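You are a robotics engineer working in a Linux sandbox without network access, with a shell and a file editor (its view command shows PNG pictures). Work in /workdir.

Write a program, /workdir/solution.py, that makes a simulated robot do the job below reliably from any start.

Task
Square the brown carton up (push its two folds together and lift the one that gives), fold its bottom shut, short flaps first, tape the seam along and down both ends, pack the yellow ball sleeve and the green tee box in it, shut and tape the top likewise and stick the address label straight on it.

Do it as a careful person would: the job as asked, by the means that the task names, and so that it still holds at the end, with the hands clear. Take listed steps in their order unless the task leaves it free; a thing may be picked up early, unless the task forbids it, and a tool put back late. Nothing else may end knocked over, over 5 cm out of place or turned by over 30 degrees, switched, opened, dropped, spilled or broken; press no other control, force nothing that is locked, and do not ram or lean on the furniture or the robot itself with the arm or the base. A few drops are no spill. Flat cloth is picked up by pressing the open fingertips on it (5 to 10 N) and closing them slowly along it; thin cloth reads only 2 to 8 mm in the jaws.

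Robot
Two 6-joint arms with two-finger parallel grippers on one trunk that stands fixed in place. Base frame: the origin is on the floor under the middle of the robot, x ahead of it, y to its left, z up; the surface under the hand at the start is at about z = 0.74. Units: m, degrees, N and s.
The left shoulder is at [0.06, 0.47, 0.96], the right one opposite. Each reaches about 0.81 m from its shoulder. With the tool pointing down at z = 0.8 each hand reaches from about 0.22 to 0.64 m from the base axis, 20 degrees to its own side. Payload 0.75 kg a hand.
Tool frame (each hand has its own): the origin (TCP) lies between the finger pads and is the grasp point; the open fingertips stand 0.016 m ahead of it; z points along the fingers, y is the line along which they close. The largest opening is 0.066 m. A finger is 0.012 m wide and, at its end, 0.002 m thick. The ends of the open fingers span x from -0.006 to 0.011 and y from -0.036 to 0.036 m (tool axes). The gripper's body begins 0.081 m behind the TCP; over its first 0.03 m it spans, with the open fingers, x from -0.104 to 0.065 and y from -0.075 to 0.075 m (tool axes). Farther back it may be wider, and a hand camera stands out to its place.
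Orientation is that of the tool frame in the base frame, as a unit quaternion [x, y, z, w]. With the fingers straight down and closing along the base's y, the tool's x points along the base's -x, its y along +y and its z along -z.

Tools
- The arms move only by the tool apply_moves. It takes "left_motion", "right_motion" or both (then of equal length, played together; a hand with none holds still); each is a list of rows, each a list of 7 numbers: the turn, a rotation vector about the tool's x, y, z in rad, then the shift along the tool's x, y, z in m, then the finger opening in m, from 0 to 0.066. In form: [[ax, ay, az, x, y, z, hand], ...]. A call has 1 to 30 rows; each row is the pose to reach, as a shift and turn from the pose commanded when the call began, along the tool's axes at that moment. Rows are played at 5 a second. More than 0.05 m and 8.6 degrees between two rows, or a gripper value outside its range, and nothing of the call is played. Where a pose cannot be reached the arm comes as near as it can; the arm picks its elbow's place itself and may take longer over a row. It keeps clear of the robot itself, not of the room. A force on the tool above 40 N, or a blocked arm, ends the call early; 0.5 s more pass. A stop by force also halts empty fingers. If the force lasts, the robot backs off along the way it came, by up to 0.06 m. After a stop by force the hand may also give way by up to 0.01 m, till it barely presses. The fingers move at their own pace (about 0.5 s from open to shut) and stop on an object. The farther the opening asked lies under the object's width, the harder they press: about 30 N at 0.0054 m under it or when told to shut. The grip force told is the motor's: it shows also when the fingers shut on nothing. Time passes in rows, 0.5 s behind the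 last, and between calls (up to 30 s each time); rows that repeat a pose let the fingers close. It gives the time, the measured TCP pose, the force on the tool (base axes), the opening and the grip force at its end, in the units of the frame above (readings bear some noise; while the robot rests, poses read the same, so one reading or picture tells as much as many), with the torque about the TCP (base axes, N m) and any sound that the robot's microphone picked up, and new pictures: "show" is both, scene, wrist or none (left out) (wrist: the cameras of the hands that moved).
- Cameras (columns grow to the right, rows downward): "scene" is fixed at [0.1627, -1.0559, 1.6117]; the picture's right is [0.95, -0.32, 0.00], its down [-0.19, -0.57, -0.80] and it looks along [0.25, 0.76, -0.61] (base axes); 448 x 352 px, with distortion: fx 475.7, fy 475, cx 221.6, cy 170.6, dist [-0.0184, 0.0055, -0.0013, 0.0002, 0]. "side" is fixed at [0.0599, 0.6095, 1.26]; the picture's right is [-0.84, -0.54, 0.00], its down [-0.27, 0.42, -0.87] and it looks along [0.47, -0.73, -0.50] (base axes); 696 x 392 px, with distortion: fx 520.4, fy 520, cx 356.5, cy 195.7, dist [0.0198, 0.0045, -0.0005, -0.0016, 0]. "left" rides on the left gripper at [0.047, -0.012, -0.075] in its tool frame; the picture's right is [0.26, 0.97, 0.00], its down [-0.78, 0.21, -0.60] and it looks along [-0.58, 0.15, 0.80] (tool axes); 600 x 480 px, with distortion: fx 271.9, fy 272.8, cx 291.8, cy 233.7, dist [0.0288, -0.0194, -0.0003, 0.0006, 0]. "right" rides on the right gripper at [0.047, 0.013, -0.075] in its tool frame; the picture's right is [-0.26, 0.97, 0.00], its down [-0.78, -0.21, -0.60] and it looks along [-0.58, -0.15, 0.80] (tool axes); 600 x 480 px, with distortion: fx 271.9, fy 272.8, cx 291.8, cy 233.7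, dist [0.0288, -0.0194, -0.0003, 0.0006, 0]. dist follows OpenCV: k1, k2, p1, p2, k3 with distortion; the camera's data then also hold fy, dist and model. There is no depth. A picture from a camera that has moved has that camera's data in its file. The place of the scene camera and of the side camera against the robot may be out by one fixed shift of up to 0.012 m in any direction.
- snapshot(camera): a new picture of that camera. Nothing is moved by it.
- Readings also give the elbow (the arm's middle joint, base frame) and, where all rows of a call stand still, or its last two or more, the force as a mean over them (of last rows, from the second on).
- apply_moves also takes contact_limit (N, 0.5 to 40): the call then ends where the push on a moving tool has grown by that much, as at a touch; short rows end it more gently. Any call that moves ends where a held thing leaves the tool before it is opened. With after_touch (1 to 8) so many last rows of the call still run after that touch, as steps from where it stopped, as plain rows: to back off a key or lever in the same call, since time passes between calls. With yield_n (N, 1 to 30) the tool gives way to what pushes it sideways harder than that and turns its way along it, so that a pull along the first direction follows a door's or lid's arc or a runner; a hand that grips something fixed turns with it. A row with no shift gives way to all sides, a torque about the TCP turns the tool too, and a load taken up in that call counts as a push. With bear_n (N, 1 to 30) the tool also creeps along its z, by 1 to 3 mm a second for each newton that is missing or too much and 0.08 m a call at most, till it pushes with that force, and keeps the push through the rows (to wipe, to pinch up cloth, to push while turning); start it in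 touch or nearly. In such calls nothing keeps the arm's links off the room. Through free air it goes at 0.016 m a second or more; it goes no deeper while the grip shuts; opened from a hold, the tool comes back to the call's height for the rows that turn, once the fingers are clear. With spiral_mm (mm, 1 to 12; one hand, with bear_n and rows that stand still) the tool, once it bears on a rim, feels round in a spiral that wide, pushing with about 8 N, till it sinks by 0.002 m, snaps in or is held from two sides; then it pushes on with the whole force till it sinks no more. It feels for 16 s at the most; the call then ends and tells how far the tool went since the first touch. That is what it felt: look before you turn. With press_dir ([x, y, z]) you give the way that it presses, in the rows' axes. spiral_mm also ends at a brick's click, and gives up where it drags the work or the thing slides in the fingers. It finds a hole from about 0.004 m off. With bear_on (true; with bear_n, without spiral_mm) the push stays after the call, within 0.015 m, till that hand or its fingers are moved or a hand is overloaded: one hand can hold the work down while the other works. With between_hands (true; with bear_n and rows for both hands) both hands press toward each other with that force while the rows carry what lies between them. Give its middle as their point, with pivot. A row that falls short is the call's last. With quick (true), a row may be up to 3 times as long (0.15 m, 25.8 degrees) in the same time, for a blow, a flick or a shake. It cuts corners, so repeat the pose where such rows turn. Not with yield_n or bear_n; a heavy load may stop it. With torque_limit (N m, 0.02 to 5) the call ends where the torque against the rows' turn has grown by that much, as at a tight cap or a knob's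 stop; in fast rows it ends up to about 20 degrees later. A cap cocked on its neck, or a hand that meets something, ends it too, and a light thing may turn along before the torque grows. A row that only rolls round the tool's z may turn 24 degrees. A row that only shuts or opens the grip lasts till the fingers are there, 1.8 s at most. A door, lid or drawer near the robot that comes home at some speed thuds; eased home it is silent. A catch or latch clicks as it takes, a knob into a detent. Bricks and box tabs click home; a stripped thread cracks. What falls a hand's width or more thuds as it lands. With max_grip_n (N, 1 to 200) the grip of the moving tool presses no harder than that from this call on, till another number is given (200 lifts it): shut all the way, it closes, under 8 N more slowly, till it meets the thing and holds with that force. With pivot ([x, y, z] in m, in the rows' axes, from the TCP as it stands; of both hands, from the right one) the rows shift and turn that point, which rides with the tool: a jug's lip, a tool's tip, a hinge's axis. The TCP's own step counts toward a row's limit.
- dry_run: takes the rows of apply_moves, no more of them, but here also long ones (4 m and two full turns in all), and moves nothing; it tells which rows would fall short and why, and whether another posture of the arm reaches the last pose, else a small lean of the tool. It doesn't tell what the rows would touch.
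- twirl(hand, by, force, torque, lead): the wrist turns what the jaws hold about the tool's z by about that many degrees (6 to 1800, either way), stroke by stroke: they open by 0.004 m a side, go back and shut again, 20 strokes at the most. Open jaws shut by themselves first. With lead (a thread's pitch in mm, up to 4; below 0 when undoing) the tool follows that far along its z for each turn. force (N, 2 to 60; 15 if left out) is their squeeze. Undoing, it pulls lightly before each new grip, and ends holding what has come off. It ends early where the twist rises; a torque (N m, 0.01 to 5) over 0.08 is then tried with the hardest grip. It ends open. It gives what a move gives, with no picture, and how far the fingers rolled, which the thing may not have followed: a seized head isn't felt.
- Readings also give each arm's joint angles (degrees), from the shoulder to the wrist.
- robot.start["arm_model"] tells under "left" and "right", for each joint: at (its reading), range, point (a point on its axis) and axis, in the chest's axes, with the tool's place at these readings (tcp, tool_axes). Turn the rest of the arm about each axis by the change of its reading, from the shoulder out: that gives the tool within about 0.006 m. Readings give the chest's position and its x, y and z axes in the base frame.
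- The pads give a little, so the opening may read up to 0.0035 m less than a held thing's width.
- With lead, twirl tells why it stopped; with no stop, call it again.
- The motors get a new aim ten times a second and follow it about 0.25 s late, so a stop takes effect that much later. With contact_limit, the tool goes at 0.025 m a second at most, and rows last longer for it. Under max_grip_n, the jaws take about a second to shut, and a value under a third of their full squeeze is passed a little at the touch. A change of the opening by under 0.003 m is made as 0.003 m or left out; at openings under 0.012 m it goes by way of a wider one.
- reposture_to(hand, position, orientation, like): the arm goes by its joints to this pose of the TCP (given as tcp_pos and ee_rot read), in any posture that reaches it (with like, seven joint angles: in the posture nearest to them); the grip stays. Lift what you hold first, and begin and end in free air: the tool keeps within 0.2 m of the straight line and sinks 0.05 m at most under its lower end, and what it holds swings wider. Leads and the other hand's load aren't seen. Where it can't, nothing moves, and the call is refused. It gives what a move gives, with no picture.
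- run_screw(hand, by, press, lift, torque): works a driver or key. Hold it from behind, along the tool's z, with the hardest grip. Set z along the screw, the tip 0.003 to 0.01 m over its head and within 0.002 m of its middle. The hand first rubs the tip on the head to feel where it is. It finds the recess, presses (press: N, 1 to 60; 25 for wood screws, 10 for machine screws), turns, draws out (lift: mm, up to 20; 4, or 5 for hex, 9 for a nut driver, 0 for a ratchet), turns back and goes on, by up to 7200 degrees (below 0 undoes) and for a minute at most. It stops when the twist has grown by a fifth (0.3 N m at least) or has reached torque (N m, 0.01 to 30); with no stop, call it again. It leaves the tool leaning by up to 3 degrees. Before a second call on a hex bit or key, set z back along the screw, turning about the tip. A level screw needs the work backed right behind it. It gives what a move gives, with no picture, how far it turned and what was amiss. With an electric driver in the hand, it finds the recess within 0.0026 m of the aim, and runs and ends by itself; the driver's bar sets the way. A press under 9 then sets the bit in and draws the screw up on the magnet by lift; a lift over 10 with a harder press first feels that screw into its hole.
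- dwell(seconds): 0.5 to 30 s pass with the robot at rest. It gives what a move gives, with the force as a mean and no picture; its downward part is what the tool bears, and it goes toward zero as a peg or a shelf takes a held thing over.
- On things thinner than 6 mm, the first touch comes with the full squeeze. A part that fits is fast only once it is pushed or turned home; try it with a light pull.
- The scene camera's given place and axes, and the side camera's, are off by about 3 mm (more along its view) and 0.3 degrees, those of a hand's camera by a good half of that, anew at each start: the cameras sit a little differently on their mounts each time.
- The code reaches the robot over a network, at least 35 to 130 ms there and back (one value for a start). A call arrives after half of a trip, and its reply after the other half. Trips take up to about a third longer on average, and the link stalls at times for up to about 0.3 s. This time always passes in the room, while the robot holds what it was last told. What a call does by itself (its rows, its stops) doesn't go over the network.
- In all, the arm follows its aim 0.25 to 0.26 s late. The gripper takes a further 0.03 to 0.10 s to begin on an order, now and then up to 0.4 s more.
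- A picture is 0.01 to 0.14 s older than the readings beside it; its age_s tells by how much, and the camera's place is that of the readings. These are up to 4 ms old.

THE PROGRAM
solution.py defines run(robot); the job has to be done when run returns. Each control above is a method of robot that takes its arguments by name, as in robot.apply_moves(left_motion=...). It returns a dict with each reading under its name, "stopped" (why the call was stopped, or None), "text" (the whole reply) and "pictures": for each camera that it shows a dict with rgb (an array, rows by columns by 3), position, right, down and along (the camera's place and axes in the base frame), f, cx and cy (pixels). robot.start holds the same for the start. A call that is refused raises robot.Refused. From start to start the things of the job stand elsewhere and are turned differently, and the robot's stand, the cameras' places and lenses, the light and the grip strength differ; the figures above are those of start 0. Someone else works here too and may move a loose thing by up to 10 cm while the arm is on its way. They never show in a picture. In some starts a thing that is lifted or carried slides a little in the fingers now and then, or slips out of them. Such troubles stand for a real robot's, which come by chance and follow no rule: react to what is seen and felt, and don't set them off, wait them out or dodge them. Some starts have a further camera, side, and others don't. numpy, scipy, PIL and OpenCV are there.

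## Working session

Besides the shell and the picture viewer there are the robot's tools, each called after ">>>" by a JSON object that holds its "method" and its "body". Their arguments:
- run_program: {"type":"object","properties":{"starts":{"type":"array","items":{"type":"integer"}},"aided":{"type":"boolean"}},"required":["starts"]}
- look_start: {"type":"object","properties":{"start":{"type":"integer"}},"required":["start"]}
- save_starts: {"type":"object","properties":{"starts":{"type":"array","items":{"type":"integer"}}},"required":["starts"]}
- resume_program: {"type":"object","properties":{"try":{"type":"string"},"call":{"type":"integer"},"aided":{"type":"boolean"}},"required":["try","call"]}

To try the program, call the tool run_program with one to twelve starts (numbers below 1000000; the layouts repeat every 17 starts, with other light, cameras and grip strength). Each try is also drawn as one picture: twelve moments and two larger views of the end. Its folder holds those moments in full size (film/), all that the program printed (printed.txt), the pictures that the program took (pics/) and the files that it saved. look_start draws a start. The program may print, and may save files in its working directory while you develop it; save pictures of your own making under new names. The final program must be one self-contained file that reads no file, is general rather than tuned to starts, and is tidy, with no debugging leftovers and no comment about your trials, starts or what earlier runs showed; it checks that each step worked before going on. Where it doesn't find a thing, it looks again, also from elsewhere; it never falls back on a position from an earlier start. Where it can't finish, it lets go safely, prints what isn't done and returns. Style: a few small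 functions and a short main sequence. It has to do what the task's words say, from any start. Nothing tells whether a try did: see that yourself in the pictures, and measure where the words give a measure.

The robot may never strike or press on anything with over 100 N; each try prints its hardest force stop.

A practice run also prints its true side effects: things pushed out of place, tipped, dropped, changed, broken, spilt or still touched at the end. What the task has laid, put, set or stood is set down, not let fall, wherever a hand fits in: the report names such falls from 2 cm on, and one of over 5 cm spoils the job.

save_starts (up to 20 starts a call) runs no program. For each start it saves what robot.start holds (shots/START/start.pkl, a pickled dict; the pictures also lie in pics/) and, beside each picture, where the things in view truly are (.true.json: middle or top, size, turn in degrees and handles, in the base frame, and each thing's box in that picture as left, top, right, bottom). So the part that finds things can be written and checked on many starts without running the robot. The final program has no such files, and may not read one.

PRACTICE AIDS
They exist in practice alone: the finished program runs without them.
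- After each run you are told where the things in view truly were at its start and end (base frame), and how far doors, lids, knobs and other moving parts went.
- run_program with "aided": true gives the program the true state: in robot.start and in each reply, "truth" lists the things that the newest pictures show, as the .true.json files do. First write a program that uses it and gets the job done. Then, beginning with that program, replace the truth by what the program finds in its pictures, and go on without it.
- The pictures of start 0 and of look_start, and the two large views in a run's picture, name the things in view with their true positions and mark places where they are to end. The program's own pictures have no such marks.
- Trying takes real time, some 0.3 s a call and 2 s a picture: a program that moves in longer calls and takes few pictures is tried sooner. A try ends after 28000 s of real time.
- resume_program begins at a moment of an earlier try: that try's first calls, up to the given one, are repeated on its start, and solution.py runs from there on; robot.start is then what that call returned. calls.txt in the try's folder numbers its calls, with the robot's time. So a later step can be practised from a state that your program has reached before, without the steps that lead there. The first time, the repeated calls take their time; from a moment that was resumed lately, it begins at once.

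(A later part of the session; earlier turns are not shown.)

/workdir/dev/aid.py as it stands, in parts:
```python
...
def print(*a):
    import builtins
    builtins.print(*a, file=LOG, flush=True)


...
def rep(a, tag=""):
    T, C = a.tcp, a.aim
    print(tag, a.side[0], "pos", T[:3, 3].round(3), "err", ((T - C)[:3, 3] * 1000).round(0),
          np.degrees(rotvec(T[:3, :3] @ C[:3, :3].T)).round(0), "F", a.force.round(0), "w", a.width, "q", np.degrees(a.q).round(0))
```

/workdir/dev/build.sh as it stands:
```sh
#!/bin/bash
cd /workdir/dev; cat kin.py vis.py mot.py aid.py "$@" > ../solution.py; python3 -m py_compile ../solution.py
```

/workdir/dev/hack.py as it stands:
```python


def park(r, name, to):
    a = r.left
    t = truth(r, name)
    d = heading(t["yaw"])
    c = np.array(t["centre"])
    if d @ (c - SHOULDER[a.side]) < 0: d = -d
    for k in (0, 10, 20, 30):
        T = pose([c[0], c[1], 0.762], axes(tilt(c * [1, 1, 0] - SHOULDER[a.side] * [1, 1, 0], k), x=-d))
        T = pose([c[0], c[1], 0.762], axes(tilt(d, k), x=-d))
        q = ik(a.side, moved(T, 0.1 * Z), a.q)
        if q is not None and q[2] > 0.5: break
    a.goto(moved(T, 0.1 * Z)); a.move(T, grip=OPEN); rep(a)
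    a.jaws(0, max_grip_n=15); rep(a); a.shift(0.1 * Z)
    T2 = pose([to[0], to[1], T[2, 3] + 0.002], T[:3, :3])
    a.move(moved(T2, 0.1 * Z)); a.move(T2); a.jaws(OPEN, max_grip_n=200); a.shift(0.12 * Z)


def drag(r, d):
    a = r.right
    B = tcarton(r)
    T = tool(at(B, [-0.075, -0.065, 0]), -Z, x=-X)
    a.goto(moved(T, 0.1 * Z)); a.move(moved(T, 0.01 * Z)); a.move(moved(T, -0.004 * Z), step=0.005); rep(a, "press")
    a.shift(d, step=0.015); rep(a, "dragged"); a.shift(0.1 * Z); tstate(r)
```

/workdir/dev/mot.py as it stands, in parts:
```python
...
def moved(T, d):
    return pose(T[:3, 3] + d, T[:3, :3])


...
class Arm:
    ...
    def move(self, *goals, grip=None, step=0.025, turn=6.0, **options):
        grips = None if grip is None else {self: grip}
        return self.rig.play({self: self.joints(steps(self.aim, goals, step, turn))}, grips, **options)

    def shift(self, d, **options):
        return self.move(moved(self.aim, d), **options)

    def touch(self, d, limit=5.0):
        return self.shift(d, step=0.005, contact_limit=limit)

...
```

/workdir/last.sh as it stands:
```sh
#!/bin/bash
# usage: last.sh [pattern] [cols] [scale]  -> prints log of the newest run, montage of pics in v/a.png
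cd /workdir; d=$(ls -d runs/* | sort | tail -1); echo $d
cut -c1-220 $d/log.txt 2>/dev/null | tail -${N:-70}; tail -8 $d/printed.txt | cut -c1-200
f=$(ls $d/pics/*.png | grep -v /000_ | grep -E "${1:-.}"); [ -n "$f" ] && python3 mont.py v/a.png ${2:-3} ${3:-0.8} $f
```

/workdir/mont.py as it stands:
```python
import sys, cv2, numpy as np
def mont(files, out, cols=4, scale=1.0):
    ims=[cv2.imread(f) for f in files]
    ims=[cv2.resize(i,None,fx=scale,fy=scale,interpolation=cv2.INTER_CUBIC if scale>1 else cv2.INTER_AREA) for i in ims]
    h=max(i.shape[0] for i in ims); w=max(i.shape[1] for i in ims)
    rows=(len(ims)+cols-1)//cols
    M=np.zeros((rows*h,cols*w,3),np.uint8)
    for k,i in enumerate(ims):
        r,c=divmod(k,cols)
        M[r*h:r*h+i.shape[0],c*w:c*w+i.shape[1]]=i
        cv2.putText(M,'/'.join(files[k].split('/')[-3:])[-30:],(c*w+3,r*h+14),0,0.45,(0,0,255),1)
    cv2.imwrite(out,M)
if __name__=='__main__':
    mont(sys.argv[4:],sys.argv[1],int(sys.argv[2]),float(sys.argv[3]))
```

>>> {"method": "run_program", "body": {"starts": [13], "aided": true}}

```text
start 13: the program crashed; ended at 41 s after 24 calls; force stops 0; side effects: none; picture: runs/011_start13/film.png
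truly, at the start (base frame, m): brown carton middle [0.48, -0.225, 0.742], turned -90.0 degrees; yellow ball sleeve middle [0.494, 0.112, 0.763], turned -171.0 degrees; brown carton inside top [0.435, -0.225, 0.818], turned -90.0 degrees; green tee box middle [0.455, -0.009, 0.755], turned 73.0 degrees; address label middle [0.601, 0.03, 0.815], turned -90.0 degrees; brown carton back bottom flap middle [0.391, -0.375, 0.751], turned to 0.0 degrees (shut 90.0, open 0.0); brown carton front bottom flap middle [0.391, -0.225, 0.742], turned to 0.0 degrees (shut 90.0, open 0.0); brown carton left bottom flap middle [0.395, -0.195, 0.748], turned to 0.0 degrees (shut 90.0, open 0.0); brown carton right bottom flap middle [0.395, -0.405, 0.744], turned to -0.0 degrees (shut 90.0, open 0.0); brown carton back wall middle [0.48, -0.375, 0.751], turned to 178.0 degrees (shut 90.0, open 0.0); brown carton left wall middle [0.48, -0.195, 0.748], turned to 2.0 degrees (shut 90.0, open 0.0); brown carton right wall middle [0.48, -0.405, 0.744], turned to 2.0 degrees (shut 90.0, open 0.0); brown carton back top flap middle [0.569, -0.375, 0.751], turned to 0.0 degrees (shut 90.0, open 0.0); brown carton left top flap middle [0.565, -0.195, 0.748], turned to 0.0 degrees (shut 90.0, open 0.0); brown carton front top flap middle [0.569, -0.225, 0.742], turned to 0.0 degrees (shut 90.0, open 0.0); brown carton right top flap middle [0.565, -0.405, 0.744], turned to -0.0 degrees (shut 90.0, open 0.0)
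truly, at the end (base frame, m): brown carton middle [0.46, -0.175, 0.742], turned -99.0 degrees; yellow ball sleeve middle [0.479, 0.275, 0.763], turned -172.0 degrees; brown carton inside top [0.416, -0.168, 0.818], turned -99.0 degrees; green tee box middle [0.35, 0.291, 0.755], turned 73.0 degrees; address label middle [0.601, 0.03, 0.815], turned -90.0 degrees; brown carton left wall middle [0.464, -0.145, 0.748], turned to 2.0 degrees (shut 90.0, open 0.0); brown carton right wall middle [0.433, -0.353, 0.744], turned to 2.0 degrees (shut 90.0, open 0.0); brown carton left bottom flap middle [0.38, -0.132, 0.748], turned to 0.0 degrees (shut 90.0, open 0.0); brown carton right bottom flap middle [0.349, -0.34, 0.744], turned to -0.0 degrees (shut 90.0, open 0.0); brown carton back wall middle [0.438, -0.323, 0.751], turned to 178.0 degrees (shut 90.0, open 0.0); brown carton right top flap middle [0.517, -0.365, 0.744], turned to -0.0 degrees (shut 90.0, open 0.0); brown carton left top flap middle [0.548, -0.158, 0.748], turned to 0.0 degrees (shut 90.0, open 0.0); brown carton front bottom flap middle [0.372, -0.162, 0.742], turned to 0.0 degrees (shut 90.0, open 0.0); brown carton back bottom flap middle [0.35, -0.31, 0.751], turned to 0.0 degrees (shut 90.0, open 0.0); brown carton back top flap middle [0.525, -0.336, 0.751], turned to 0.0 degrees (shut 90.0, open 0.0); brown carton front top flap middle [0.548, -0.188, 0.742], turned to 0.0 degrees (shut 90.0, open 0.0)
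truly, parts that move: brown carton back bottom flap turns from 90 (shut) to 0 (open) degrees: 0 at the start, 0 to 0 on the way, 0 at the end; brown carton front bottom flap turns from 90 (shut) to 0 (open) degrees: 0 at the start, 0 to 0 on the way, 0 at the end; brown carton left bottom flap turns from 90 (shut) to 0 (open) degrees: 0 at the start, 0 to 0 on the way, 0 at the end; brown carton right bottom flap turns from 90 (shut) to 0 (open) degrees: -0 at the start, -0 to -0 on the way, -0 at the end; brown carton back wall turns from 90 (shut) to 0 (open) degrees: 178 at the start, 178 to 178 on the way, 178 at the end; brown carton left wall turns from 90 (shut) to 0 (open) degrees: 2 at the start, 2 to 2 on the way, 2 at the end; brown carton right wall turns from 90 (shut) to 0 (open) degrees: 2 at the start, 2 to 2 on the way, 2 at the end; brown carton back top flap turns from 90 (shut) to 0 (open) degrees: 0 at the start, 0 to 0 on the way, 0 at the end
Traceback (most recent call last):
  File "solution.py", line 515, in run
    a.touch(-0.03 * Z, 7); rep(a)
    ~~~~~~~^^^^^^^^^^^^^^
  File "solution.py", line 357, in touch
    return self.shift(d, step=0.005, contact_limit=limit)
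           ~~~~~~~~~~^^^^^^^^^^^^^^^^^^^^^^^^^^^^^^^^^^^^
  File "solution.py", line 354, in shift
    return self.move(moved(self.aim, d), **options)
           ~~~~~~~~~^^^^^^^^^^^^^^^^^^^^^^^^^^^^^^^
  File "solution.py", line 351, in move
    return self.rig.play({self: self.joints(steps(self.aim, goals, step, turn))}, grips, **options)
                                ~~~~~~~~~~~^^^^^^^^^^^^^^^^^^^^^^^^^^^^^^^^^^^^
  File "solution.py", line 336, in joints
    raise Failed(f"the {self.side} hand cannot reach {T[:3, 3].round(3)}")
<run_path>.Failed: the left hand cannot reach [ 0.479 -0.048  0.752]
```

```bash
cd /workdir; ./last.sh . 4 0.7
```

```text
runs/011_start13
 l pos [ 0.454 -0.009  0.763] err [-1.  0.  1.] [-0. -0. -0.] F [-1.  1.  1.] w 0.0661 q [ 45.  65.  41.  19.  65. -69.]
 l pos [ 0.455 -0.009  0.761] err [-0. -0. -1.] [-0.  0.  0.] F [ 1. -3.  2.] w 0.0486 q [ 45.  65.  41.  19.  66. -69.]
 l pos [0.494 0.112 0.763] err [-0. -0.  1.] [ 0. -0. -0.] F [ 1. -1.  2.] w 0.0655 q [40. 57. 55. -0. 68. 48.]
 l pos [0.493 0.111 0.763] err [-1. -1.  1.] [ 0. -0. -0.] F [ 0. -0.  5.] w 0.045 q [40. 57. 55. -0. 68. 48.]
press r pos [ 0.48  -0.301  0.769] err [ 1. -1.  4.] [-0. -0.  0.] F [-2. -1. 10.] w 0.0661 q [22. 36. 95. -0. 49. 22.]
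dragged r pos [ 0.413 -0.201  0.769] err [ 4. -1.  4.] [-0. -1.  0.] F [ 2.  2. -0.] w 0.0661 q [37. 35. 97. -0. 47. 38.]
 t=35 walls    2    2 | bot LRFB    0    0    0    0 | top    0    0    0    0 [0.46, -0.175, 0.742] -99.0 0
 l pos [ 0.479 -0.049  0.78 ] err [ 0. -1.  2.] [ 0. -0.  0.] F [-5.  6.  2.] w 0.0661 q [ 41.  67.  44.  48.  53. -82.]
 r pos [ 0.416 -0.454  0.775] err [-1.  1.  0.] [ 0. -0.  0.] F [-3.  2.  2.] w 0.0661 q [ -20.   33.  118.   56.   57. -146.]
    return self.move(moved(self.aim, d), **options)
           ~~~~~~~~~^^^^^^^^^^^^^^^^^^^^^^^^^^^^^^^
  File "solution.py", line 351, in move
    return self.rig.play({self: self.joints(steps(self.aim, goals, step, turn))}, grips, **options)
                                ~~~~~~~~~~~^^^^^^^^^^^^^^^^^^^^^^^^^^^^^^^^^^^^
  File "solution.py", line 336, in joints
    raise Failed(f"the {self.side} hand cannot reach {T[:3, 3].round(3)}")
<run_path>.Failed: the left hand cannot reach [ 0.479 -0.048  0.752]
```

```bash
cd /workdir/dev; python3 - <<'E'
s=open('hack.py').read()
s=s.replace('''a.move(moved(T, -0.004 * Z), step=0.005); rep(a, "press")
    a.shift(d, step=0.015); rep(a, "dragged");''','''a.move(moved(T, -0.002 * Z), step=0.005); rep(a, "press")
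    a.shift(d, step=0.01, bear_n=10); print(r.last["text"].splitlines()[-2:]); rep(a, "dragged");''')
open('hack.py','w').write(s)
s=open('e3.py').read()
s=s.replace("a.touch(-0.03 * Z, 7)","a.touch(-0.026 * Z, 7)")
open('e3.py','w').write(s)
E
./build.sh hack.py e3.py
```

```text
(no output)
```

>>> {"method": "run_program", "body": {"starts": [13], "aided": true}}

```text
start 13: the program ran to its end; ended at 89 s after 48 calls; force stops 0; side effects: mail carton left is still touched; picture: runs/012_start13/film.png
truly, at the start (base frame, m): brown carton middle [0.48, -0.225, 0.742], turned -90.0 degrees; yellow ball sleeve middle [0.494, 0.112, 0.763], turned -171.0 degrees; brown carton inside top [0.435, -0.225, 0.818], turned -90.0 degrees; green tee box middle [0.455, -0.009, 0.755], turned 73.0 degrees; address label middle [0.601, 0.03, 0.815], turned -90.0 degrees; brown carton back bottom flap middle [0.391, -0.375, 0.751], turned to 0.0 degrees (shut 90.0, open 0.0); brown carton front bottom flap middle [0.391, -0.225, 0.742], turned to 0.0 degrees (shut 90.0, open 0.0); brown carton left bottom flap middle [0.395, -0.195, 0.748], turned to 0.0 degrees (shut 90.0, open 0.0); brown carton right bottom flap middle [0.395, -0.405, 0.744], turned to -0.0 degrees (shut 90.0, open 0.0); brown carton back wall middle [0.48, -0.375, 0.751], turned to 178.0 degrees (shut 90.0, open 0.0); brown carton left wall middle [0.48, -0.195, 0.748], turned to 2.0 degrees (shut 90.0, open 0.0); brown carton right wall middle [0.48, -0.405, 0.744], turned to 2.0 degrees (shut 90.0, open 0.0); brown carton back top flap middle [0.569, -0.375, 0.751], turned to 0.0 degrees (shut 90.0, open 0.0); brown carton left top flap middle [0.565, -0.195, 0.748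], turned to 0.0 degrees (shut 90.0, open 0.0); brown carton front top flap middle [0.569, -0.225, 0.742], turned to 0.0 degrees (shut 90.0, open 0.0); brown carton right top flap middle [0.565, -0.405, 0.744], turned to -0.0 degrees (shut 90.0, open 0.0)
truly, at the end (base frame, m): brown carton middle [0.425, -0.116, 0.742], turned -91.0 degrees; yellow ball sleeve middle [0.478, 0.276, 0.763], turned -172.0 degrees; brown carton inside top [0.38, -0.115, 0.818], turned -91.0 degrees; green tee box middle [0.35, 0.291, 0.755], turned 73.0 degrees; address label middle [0.601, 0.03, 0.815], turned -90.0 degrees; brown carton left wall middle [0.425, -0.086, 0.748], turned to 2.0 degrees (shut 90.0, open 0.0); brown carton left bottom flap middle [0.34, -0.085, 0.748], turned to 0.0 degrees (shut 90.0, open 0.0); brown carton left top flap middle [0.51, -0.087, 0.748], turned to 0.0 degrees (shut 90.0, open 0.0); brown carton front bottom flap middle [0.336, -0.115, 0.742], turned to 0.0 degrees (shut 90.0, open 0.0); brown carton front top flap middle [0.513, -0.117, 0.742], turned to 0.0 degrees (shut 90.0, open 0.0); brown carton back wall middle [0.423, -0.266, 0.751], turned to 178.0 degrees (shut 90.0, open 0.0); brown carton right bottom flap middle [0.338, -0.295, 0.744], turned to -0.0 degrees (shut 90.0, open 0.0); brown carton right top flap middle [0.508, -0.297, 0.744], turned to -0.0 degrees (shut 90.0, open 0.0); brown carton back bottom flap middle [0.334, -0.265, 0.751], turned to 0.0 degrees (shut 90.0, open 0.0); brown carton back top flap middle [0.512, -0.267, 0.751], turned to 0.0 degrees (shut 90.0, open 0.0); label feeder middle [0.636, 0.03, 0.777], turned -90.0 degrees
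truly, parts that move: brown carton back bottom flap turns from 90 (shut) to 0 (open) degrees: 0 at the start, 0 to 0 on the way, 0 at the end; brown carton front bottom flap turns from 90 (shut) to 0 (open) degrees: 0 at the start, 0 to 0 on the way, 0 at the end; brown carton left bottom flap turns from 90 (shut) to 0 (open) degrees: 0 at the start, 0 to 0 on the way, 0 at the end; brown carton right bottom flap turns from 90 (shut) to 0 (open) degrees: -0 at the start, -0 to -0 on the way, -0 at the end; brown carton back wall turns from 90 (shut) to 0 (open) degrees: 178 at the start, 178 to 178 on the way, 178 at the end; brown carton left wall turns from 90 (shut) to 0 (open) degrees: 2 at the start, 2 to 2 on the way, 2 at the end; brown carton right wall turns from 90 (shut) to 0 (open) degrees: 2 at the start, 2 to 2 on the way, 2 at the end; brown carton back top flap turns from 90 (shut) to 0 (open) degrees: 0 at the start, 0 to 0 on the way, 0 at the end
```

```bash
cd /workdir; ./last.sh . 4 0.7
```

```text
runs/012_start13
 l pos [ 0.454 -0.009  0.763] err [-1.  0.  1.] [-0. -0. -0.] F [-1.  1.  1.] w 0.0661 q [ 45.  65.  41.  19.  65. -69.]
 l pos [ 0.455 -0.009  0.761] err [-0. -0. -1.] [-0.  0.  0.] F [ 1. -3.  2.] w 0.0486 q [ 45.  65.  41.  19.  66. -69.]
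 l pos [0.495 0.112 0.763] err [1. 0. 1.] [ 0. -0.  0.] F [ 1. -1.  2.] w 0.0655 q [40. 57. 55. -0. 69. 49.]
 l pos [0.494 0.112 0.762] err [-0. -0. -0.] [ 0. -0. -0.] F [0. 0. 6.] w 0.045 q [40. 57. 55. -0. 68. 49.]
press r pos [ 0.48  -0.301  0.769] err [ 1. -1.  2.] [-0. -0.  0.] F [-0. -1.  8.] w 0.0661 q [22. 37. 94. -0. 49. 22.]
['chest position: [-0.0001, -0.0, 0.96]', 'chest axes: [[1.0, 0.0, 0.0001], [0.0, 1.0, 0.0], [-0.0001, 0.0, 1.0]]']
dragged r pos [ 0.427 -0.207  0.769] err [17. -7.  2.] [ 0. -2. -0.] F [ 2. -4. 14.] w 0.0661 q [36. 35. 97. -1. 46. 37.]
 t=36 walls    2    2 | bot LRFB    0    0    0    0 | top    0    0    0    0 [0.424, -0.13, 0.742] -91.0 0
 l pos [ 0.425 -0.002  0.778] err [-1. -1.  1.] [-0. -0. -0.] F [-4.  3.  2.] w 0.0661 q [  42.   49.   82.   66.   35. -100.]
 r pos [ 0.422 -0.413  0.777] err [-0.  0.  1.] [0. 0. 0.] F [-3.  0.  2.] w 0.0661 q [ -13.   34.  115.   54.   58. -144.]
STOP stopped in row 6 (left hand): the force on the tool changed by as much as was asked; the commanded pose now lies on the 
 l pos [ 0.426 -0.003  0.755] err [ 0.  0. -0.] [-0.  0.  0.] F [-1.  1.  2.] w 0.0661 q [  42.   52.   80.   69.   35. -103.]
STOP stopped in row 6 (right hand): the force on the tool changed by as much as was asked; the commanded pose now lies on the
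 r pos [ 0.421 -0.413  0.759] err [ 0. -0.  1.] [ 0. -0. -0.] F [-0. -1.  3.] w 0.0661 q [ -13.   37.  115.   56.   57. -146.]
 r pos [ 0.418 -0.409  0.759] err [-3. -1.  1.] [0. 1. 0.] F [ 2. -2. -3.] w 0.0661 q [ -13.   37.  116.   56.   56. -146.]
 t=47 walls    -    2 | bot LRFB    0    0    0    0 | top    0    0    0    0 [0.424, -0.13, 0.742] -91.0 0
 r pos [ 0.418 -0.401  0.76 ] err [-3.  0.  2.] [0. 1. 0.] F [ 3. -0. -3.] w 0.0661 q [ -12.   37.  116.   57.   56. -146.]
 t=48 walls    -    2 | bot LRFB    0    0    0    0 | top    0    0    0    0 [0.424, -0.13, 0.742] -91.0 0
 r pos [ 0.419 -0.396  0.763] err [-2. -1.  5.] [0. 0. 0.] F [ 2. -1. -4.] w 0.0661 q [ -11.   36.  116.   58.   56. -145.]
 t=49 walls    -    2 | bot LRFB    0    0    0    0 | top    0    0    0    0 [0.424, -0.129, 0.742] -91.0 0
 r pos [ 0.42  -0.391  0.763] err [-1. -2.  5.] [0. 0. 0.] F [ 4. -1. -4.] w 0.0661 q [ -10.   36.  116.   59.   55. -145.]
 t=50 walls    -    2 | bot LRFB    0    0    0    0 | top    0    0    0    0 [0.424, -0.124, 0.742] -91.0 0
 r pos [ 0.42  -0.385  0.763] err [-1. -1.  5.] [0. 0. 0.] F [ 3. -1. -3.] w 0.0661 q [  -9.   36.  117.   59.   55. -145.]
 t=51 walls    -    2 | bot LRFB    0    0    0    0 | top    0    0    0    0 [0.424, -0.119, 0.742] -90.0 0
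 r pos [ 0.42  -0.381  0.764] err [-1. -4.  6.] [0. 0. 0.] F [ 3. -2. -1.] w 0.0661 q [  -9.   35.  117.   60.   55. -145.]
 t=51 walls    -    2 | bot LRFB    0    0    0    0 | top    0    0    0    0 [0.425, -0.116, 0.742] -91.0 0
 l pos [ 0.426 -0.003  0.755] err [0. 1. 0.] [0. 0. 0.] F [-0.  2.  0.] w 0.0661 q [  42.   52.   80.   68.   35. -102.]
 r pos [ 0.419 -0.379  0.781] err [-3. -0.  5.] [0. 0. 0.] F [ 2. -1. -4.] w 0.0661 q [  -8.   33.  117.   58.   56. -142.]
10 t=52 walls    2    2 | bot LRFB    0    0    0    0 | top    0    0    0    0 [0.425, -0.116, 0.742] -91.0 0
 r pos [ 0.42  -0.373  0.806] err [-2. -0.  5.] [0. 0. 1.] F [ 3. -2. -3.] w 0.0661 q [  -7.   28.  117.   56.   58. -138.]
20 t=54 walls    2    2 | bot LRFB    0    0    0    0 | top    0    0    0    0 [0.425, -0.116, 0.742] -91.0 0
 r pos [ 0.42  -0.349  0.851] err [-2.  0.  5.] [-0.  0.  0.] F [ 3. -0. -4.] w 0.0661 q [  -3.   21.  118.   55.   59. -130.]
40 t=55 walls    2    2 | bot LRFB    0    0    0    0 | top    0    0    0    0 [0.425, -0.116, 0.742] -91.0 0
 r pos [ 0.42  -0.311  0.885] err [-2.  0.  5.] [0. 0. 0.] F [ 0.  0. -4.] w 0.0661 q [   3.   16.  117.   55.   60. -122.]
60 t=57 walls    2    2 | bot LRFB    0    0    0    0 | top    0    0    0    0 [0.425, -0.116, 0.742] -91.0 0
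 r pos [ 0.421 -0.238  0.907] err [-2.  0.  6.] [-0.  0.  0.] F [ 0.  0. -3.] w 0.0661 q [  14.   15.  113.   57.   55. -111.]
90 t=59 walls    2    2 | bot LRFB    0    0    0    0 | top    0    0    0    0 [0.425, -0.116, 0.742] -91.0 0
released t=63 walls    2    2 | bot LRFB    0    0    0    0 | top    0    0    0    0 [0.425, -0.116, 0.742] -91.0 0
5 s t=68 walls    2    2 | bot LRFB    0    0    0    0 | top    0    0    0    0 [0.425, -0.116, 0.742] -91.0 0
25 s t=89 walls    2    2 | bot LRFB    0    0    0    0 | top    0    0    0    0 [0.425, -0.116, 0.742] -91.0 0
```

```bash
cd /workdir; ls dev runs; cat dev/build.sh; cat dev/kin.py
```

```text
dev:
aid.py
build.sh
c13.pkl
dbg.py
e1.py
e2.py
e3.py
e4.py
e5.py
hack.py
kin.py
mot.py
t0.py
t1.py
t2.py
t3.py
t4.py
t5.py
vis.py
viz.py

runs:
002_start5
003_start5
004_start1
005_start5
006_start8
007_start12
008_start10
009_start10
010_start12
010_start13
011_start13
012_start13
#!/bin/bash
cd /workdir/dev; cat kin.py vis.py mot.py aid.py "$@" > ../solution.py; python3 -m py_compile ../solution.py
import time
import numpy as np
import cv2
from scipy.spatial.transform import Rotation as Rot

SIDES = ("left", "right")
SIGN = {"left": -1.0, "right": 1.0}
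SHOULDER = {"left": np.array([0.06, 0.47, 0.96]), "right": np.array([0.06, -0.47, 0.96])}
Q_LO = np.radians([-175, -104, 2, -175, -105, -175])
Q_HI = np.radians([175, 70, 178, 175, 126, 175])
TABLE = 0.74
X, Y, Z = np.eye(3)
OPEN = 0.066


def unit(v):
    v = np.asarray(v, float)
    return v / np.linalg.norm(v)


def rot(axis, deg):
    return Rot.from_rotvec(unit(axis) * np.radians(deg)).as_matrix()


def pose(p, R=np.eye(3)):
    T = np.eye(4)
    T[:3, :3], T[:3, 3] = R, p
    return T


def inv(T):
    return pose(-T[:3, :3].T @ T[:3, 3], T[:3, :3].T)


def at(T, p):
    return np.asarray(p, float) @ T[:3, :3].T + T[:3, 3]


def axes(z, x=None, y=None):
    z = unit(z)
    if y is None:
        y = np.cross(z, x)
    y = unit(y - z * np.dot(y, z))
    return np.column_stack([np.cross(y, z), y, z])


def rotvec(R):
    return Rot.from_matrix(R).as_rotvec()


def angle(A, B):
    return np.degrees(np.linalg.norm(rotvec(A[:3, :3].T @ B[:3, :3])))


def blend(A, B, s):
    R = A[:3, :3] @ Rot.from_rotvec(s * rotvec(A[:3, :3].T @ B[:3, :3])).as_matrix()
    return pose((1 - s) * A[:3, 3] + s * B[:3, 3], R)


def rz(a):
    c, s = np.cos(a), np.sin(a)
    return np.array([[c, -s, 0], [s, c, 0], [0, 0, 1]])


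def ry(a):
    c, s = np.cos(a), np.sin(a)
    return np.array([[c, 0, s], [0, 1, 0], [-s, 0, c]])


def fk(side, q, chain=False):
    s = SIGN[side]
    R = rz(s * q[0]) @ ry(q[1])
    elbow = SHOULDER[side] + R @ [0.0595, 0, 0.3]
    R = R @ ry(q[2])
    wrist = elbow + 0.3 * R[:, 2]
    R = R @ rz(s * q[3]) @ ry(q[4]) @ rz(s * q[5])
    T = pose(wrist + 0.2 * R[:, 2], R)
    return (T, elbow, wrist) if chain else T


def ik_all(side, T):
    s = SIGN[side]
    w = T[:3, 3] - 0.2 * T[:3, 2] - SHOULDER[side]
    upper, bend = np.hypot(0.0595, 0.3), np.arctan2(0.0595, 0.3)
    d = np.linalg.norm(w)
    c = (d * d - upper ** 2 - 0.09) / (0.6 * upper)
    if abs(c) > 1:
        return []
    g = np.arccos(c)
    q2 = np.arctan2(np.hypot(w[0], w[1]), w[2]) - np.arctan2(0.3 * np.sin(g), upper + 0.3 * c) - bend
    yaw, q3 = np.arctan2(w[1], w[0]), g + bend
    M = (rz(yaw) @ ry(q2 + q3)).T @ T[:3, :3]
    out = []
    for f in (1, -1):
        q5 = f * np.arccos(np.clip(M[2, 2], -1, 1))
        q4, q6 = np.arctan2(f * M[1, 2], f * M[0, 2]), np.arctan2(f * M[2, 1], -f * M[2, 0])
        q = np.array([s * yaw, q2, q3, s * q4, q5, s * q6])
        if np.all(q >= Q_LO) and np.all(q <= Q_HI):
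            out.append(q)
    return out


def ik(side, T, near):
    found = ik_all(side, T)
    return min(found, key=lambda q: np.abs(q - near).sum()) if found else None
```

```bash
cd /workdir; cat dev/mot.py; cat dev/aid.py; cat dev/hack.py; cat dev/e3.py
```

```text
class Failed(Exception):
    """A step that did not work out."""


def moved(T, d):
    return pose(T[:3, 3] + d, T[:3, :3])


def tool(tip, z, x=None, y=None):
    """The tool pose with its fingertips at `tip`."""
    R = axes(z, x, y)
    return pose(tip - 0.016 * R[:, 2], R)


def tilt(d, deg):
    """Straight down, leaning by so many degrees toward the level direction d."""
    return unit(d) * np.sin(np.radians(deg)) - Z * np.cos(np.radians(deg))


def heading(deg):
    return np.array([np.cos(np.radians(deg)), np.sin(np.radians(deg)), 0])


def bearing(v):
    return np.degrees(np.arctan2(v[1], v[0]))


def steps(A, goals, step=0.025, turn=6.0):
    out = []
    for B in goals:
        n = int(np.ceil(max(np.linalg.norm((A - B)[:3, 3]) / step, angle(A, B) / turn, 1)))
        out += [blend(A, B, (k + 1) / n) for k in range(n)]
        A = B
    return out


def joint_lag(side, q, way, load):
    """How far each joint rests from its command, under its own weight and `load` kg, when last moved that way."""
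    def energy(q):
        T, elbow, wrist = fk(side, q, True)
        return 9.8 * (1.1 * elbow[2] + 0.9 * wrist[2] + 0.9 * (T[2, 3] - 0.09 * T[2, 2]) + load * T[2, 3])
    g = np.array([energy(q) - energy(q + 1e-4 * u) for u in np.eye(6)]) / 1e-4
    friction = [0.1, 0.12, 0.2, 0.22, 0.22, 0.2] + np.abs(g) * [0, 0.06, 0.055, 0, 0, 0]
    return np.radians(g * [0, 0.106, 0.105, 0.5, 0.33, 0] - way * friction)


class Arm:
    """One arm. Poses are true ones; `offset` is what its joint readings lack."""

    def __init__(self, rig, side):
        self.rig, self.side = rig, side
        self.offset, self.mount, self.load = np.zeros(6), np.eye(4), 0.0
        self.way = np.zeros(6)
        self.sent = self.read
        self.goal = self.q
        self.grip = OPEN if self.width > 0.06 else 0.0

    def reading(self, name):
        return self.rig.last[f"{self.side}_{name}"]

    read = property(lambda self: pose(self.reading("tcp_pos"), Rot.from_quat(self.reading("ee_rot")).as_matrix()))
    q = property(lambda self: np.radians(np.delete(self.reading("joint angles"), 2)) + self.offset)
    tcp = property(lambda self: fk(self.side, self.q) @ inv(fk(self.side, self.q - self.offset)) @ self.read)
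    aim = property(lambda self: fk(self.side, self.goal))
    width = property(lambda self: self.reading("width"))
    force = property(lambda self: np.array(self.reading("wrist_force")))

    def joints(self, path, q=None):
        q, out = self.goal if q is None else q, []
        for T in path:
            q = ik(self.side, T, q)
            if q is None:
                raise Failed(f"the {self.side} hand cannot reach {T[:3, 3].round(3)}")
            out.append(q)
        return out

    def commands(self, qs):
        """The poses to ask for, so that the arm gets to these joint angles in spite of sag and friction."""
        out, way, q0 = [], self.way, self.goal
        for q in qs:
            way = np.clip(way + (q - q0) / 0.003, -1, 1)
            out.append((q, way, fk(self.side, q - self.offset - joint_lag(self.side, q, way, self.load))))
            q0 = q
        return out

    def move(self, *goals, grip=None, step=0.025, turn=6.0, **options):
        grips = None if grip is None else {self: grip}
        return self.rig.play({self: self.joints(steps(self.aim, goals, step, turn))}, grips, **options)

    def shift(self, d, **options):
        return self.move(moved(self.aim, d), **options)

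    def touch(self, d, limit=5.0):
        return self.shift(d, step=0.005, contact_limit=limit)

    def jaws(self, width, **options):
        return self.rig.play({self: [self.goal] * 2}, {self: width}, **options)

    def repose(self, q):
        self.way = np.sign(q - self.goal)
        T = fk(self.side, q - self.offset - joint_lag(self.side, q, self.way, self.load))
        self.rig.last = self.rig.robot.reposture_to(
            hand=self.side, position=T[:3, 3].tolist(), orientation=Rot.from_matrix(T[:3, :3]).as_quat().tolist(),
            like=np.insert(np.degrees(q - self.offset), 2, 0).tolist())
        self.sent, self.goal = T, q

    def goto(self, T):
        self.repose(self.joints([T], self.goal * [1, 1, 1, 0, 0, 0] + [0, 0, 0, 0, 1, 0])[0])

    def look(self):
        view = View(self.rig.picture(self.side), self.read, self.width)
        view.T, view.tcp = self.tcp @ inv(self.read) @ view.T @ self.mount, self.tcp
        return view


class Rig:
    def __init__(self, robot):
        self.robot, self.last = robot, robot.start
        self.left, self.right = Arm(self, "left"), Arm(self, "right")

    def picture(self, camera):
        self.shot = self.robot.snapshot(camera=camera)
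        return self.shot["pictures"][camera]

    def play(self, paths, grips=None, **options):
        """Play joint paths (arm: list of joint angles) together; gives the reason of a stop, or None."""
        n = max(map(len, paths.values()))
        plan = {arm: arm.commands(list(qs) + [qs[-1]] * (n - len(qs))) for arm, qs in paths.items()}
        widths = {arm: np.broadcast_to((grips or {}).get(arm, arm.grip), n) for arm in paths}
        rows = {arm: [] for arm in paths}
        for i in range(n):
            before = {arm: rows[arm][-1][2] if rows[arm] else arm.sent for arm in paths}
            parts = max(len(steps(before[arm], [plan[arm][i][2]], 0.048, 8.3)) for arm in paths)
            for arm in paths:
                q, way, T = plan[arm][i]
                rows[arm] += [(q, way, blend(before[arm], T, (k + 1) / parts), widths[arm][i]) for k in range(parts)]
        for i in range(0, len(next(iter(rows.values()))), 30):
            motion = {}
            for arm in paths:
                deltas = [(inv(arm.sent) @ T, w) for _, _, T, w in rows[arm][i:i + 30]]
                motion[arm.side + "_motion"] = [np.r_[rotvec(D[:3, :3]), D[:3, 3], w].tolist() for D, w in deltas]
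            self.last = self.robot.apply_moves(**motion, **options)
            why = self.last["stopped"]
            for arm in paths:
                line = [arm.sent] + [row[2] for row in rows[arm][i:i + 30]]
                arm.goal, arm.way, arm.sent, arm.grip = rows[arm][i:i + 30][-1]
                if why:
                    arm.goal, arm.sent = arm.q, arm.read
                    if "row's line" in why:
                        arm.sent = min(steps(line[0], line, 0.0005, 0.5), key=lambda T: np.linalg.norm(
                            (T - arm.sent)[:3, 3]) + 0.001 * angle(T, arm.sent))
            if why:
                print("STOP", why[:120])
                return why

    def both(self, left, right, step=0.025, turn=6.0, grips=None, **options):
        goals = {self.left: left, self.right: right}
        n = max(len(steps(arm.aim, [T], step, turn)) for arm, T in goals.items())
        return self.play({arm: arm.joints([blend(arm.aim, T, (k + 1) / n) for k in range(n)])
                          for arm, T in goals.items()}, grips, **options)


CAM = {s: pose([0.047, 0.0125 * SIGN[s], -0.075],
               axes([-0.58, -0.15 * SIGN[s], 0.80], x=[-0.26 * SIGN[s], 0.97, 0])) for s in SIDES}


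LOG = open("log.txt", "w")
np.set_printoptions(suppress=True, linewidth=200)
KNOWN = {13: ([0.78, 0.81, -0.69, -0.96, -2.52, 4.66], [-0.61, 0.43, -0.93, 1.72, 1.03, -1.19])}


def print(*a):
    import builtins
    builtins.print(*a, file=LOG, flush=True)


def known(r, k):
    for arm, o in zip((r.left, r.right), KNOWN[k]):
        arm.offset = np.radians(o); arm.goal = arm.q


def truth(r, name):
    for src in (r.last, getattr(r, "shot", {}), r.robot.start):
        for t in src.get("truth", []):
            if t["name"] == name:
                return t


def tcarton(r):
    """Box frame (x along the front wall to the left fold, y front to back, z bottom to top), if square."""
    d = {t["name"][13:]: t for t in r.last["truth"] if t["name"].startswith("brown carton")}
    H = -unit(next(d[n + " wall"]["axis"] for n in ("right", "back", "left") if n + " wall" in d))
    L = unit(next(k * np.array(d[n + " flap"]["axis"]) for n, k in (("front bottom", 1), ("front top", -1), ("back bottom", -1), ("back top", 1)) if n + " flap" in d))
    R = axes(H, x=L)
    return pose(np.array(d["inside"]["top"]) + 0.0445 * R[:, 2], R)


def tstate(r, tag=""):
    d = {t["name"]: t for t in r.last.get("truth", [])}
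    a = lambda n: "%4s" % (int(d["brown carton " + n]["now"]) if "brown carton " + n in d else "-")
    c = d.get("brown carton", {})
    print(tag, "t=%.0f" % r.last["time"], "walls", a("right wall"), a("left wall"),
          "| bot LRFB", *[a(w + " bottom flap") for w in ("left", "right", "front", "back")],
          "| top", *[a(w + " top flap") for w in ("left", "right", "front", "back")], c.get("centre"), c.get("yaw"), c.get("tilt"))


def rep(a, tag=""):
    T, C = a.tcp, a.aim
    print(tag, a.side[0], "pos", T[:3, 3].round(3), "err", ((T - C)[:3, 3] * 1000).round(0),
          np.degrees(rotvec(T[:3, :3] @ C[:3, :3].T)).round(0), "F", a.force.round(0), "w", a.width, "q", np.degrees(a.q).round(0))


def park(r, name, to):
    a = r.left
    t = truth(r, name)
    d = heading(t["yaw"])
    c = np.array(t["centre"])
    if d @ (c - SHOULDER[a.side]) < 0: d = -d
    for k in (0, 10, 20, 30):
        T = pose([c[0], c[1], 0.762], axes(tilt(c * [1, 1, 0] - SHOULDER[a.side] * [1, 1, 0], k), x=-d))
        T = pose([c[0], c[1], 0.762], axes(tilt(d, k), x=-d))
        q = ik(a.side, moved(T, 0.1 * Z), a.q)
        if q is not None and q[2] > 0.5: break
    a.goto(moved(T, 0.1 * Z)); a.move(T, grip=OPEN); rep(a)
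    a.jaws(0, max_grip_n=15); rep(a); a.shift(0.1 * Z)
    T2 = pose([to[0], to[1], T[2, 3] + 0.002], T[:3, :3])
    a.move(moved(T2, 0.1 * Z)); a.move(T2); a.jaws(OPEN, max_grip_n=200); a.shift(0.12 * Z)


def drag(r, d):
    a = r.right
    B = tcarton(r)
    T = tool(at(B, [-0.075, -0.065, 0]), -Z, x=-X)
    a.goto(moved(T, 0.1 * Z)); a.move(moved(T, 0.01 * Z)); a.move(moved(T, -0.002 * Z), step=0.005); rep(a, "press")
    a.shift(d, step=0.01, bear_n=10); print(r.last["text"].splitlines()[-2:]); rep(a, "dragged"); a.shift(0.1 * Z); tstate(r)

def run(robot):
    r = Rig(robot); known(r, 13)
    le, ri = r.left, r.right
    park(r, "green tee box", [0.36, 0.29]); park(r, "yellow ball sleeve", [0.48, 0.27])
    drag(r, np.array([-0.07, 0.10, 0]))
    B = tcarton(r)
    L, H = B[:3, 0], B[:3, 2]
    hinge = at(B, [-0.105, -0.075, 0]); fold = at(B, [0.105, -0.075, 0])
    TL = tool(fold + 0.012 * L + 0.003 * Z, tilt(-L, 45), L)
    def TR(th, off=0.0):
        t = np.radians(th)
        return tool(hinge + 0.147 * (-L * np.cos(t) + Z * np.sin(t)) - off * L - 0.004 * (Z * np.cos(t) + L * np.sin(t)), tilt(L, 45), -L)
    le.goto(moved(TL, 0.12 * Z)); ri.goto(moved(TR(0, 0.02), 0.12 * Z))
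    r.both(moved(TL, 0.02 * Z), moved(TR(0, 0.02), 0.025 * Z)); rep(le); rep(ri)
    for a in (le, ri):
        a.touch(-0.026 * Z, 7); rep(a)
    r.picture("scene"); r.picture("side")
    for k in range(6):
        ri.shift(0.006 * L); rep(ri); tstate(r)
    rep(le); r.picture("right"); r.picture("scene")
    for th in (10, 20, 40, 60, 90):
        ri.move(TR(th, -0.012), step=0.01); rep(ri); tstate(r, th)
    r.picture("scene"); r.picture("side")
    ri.move(TR(90, 0.03), TR(60, 0.05), step=0.01); tstate(r, "released")
    r.last = robot.dwell(seconds=5); tstate(r, "5 s")
    r.last = robot.dwell(seconds=20); tstate(r, "25 s")
    r.picture("scene"); r.picture("side")
```

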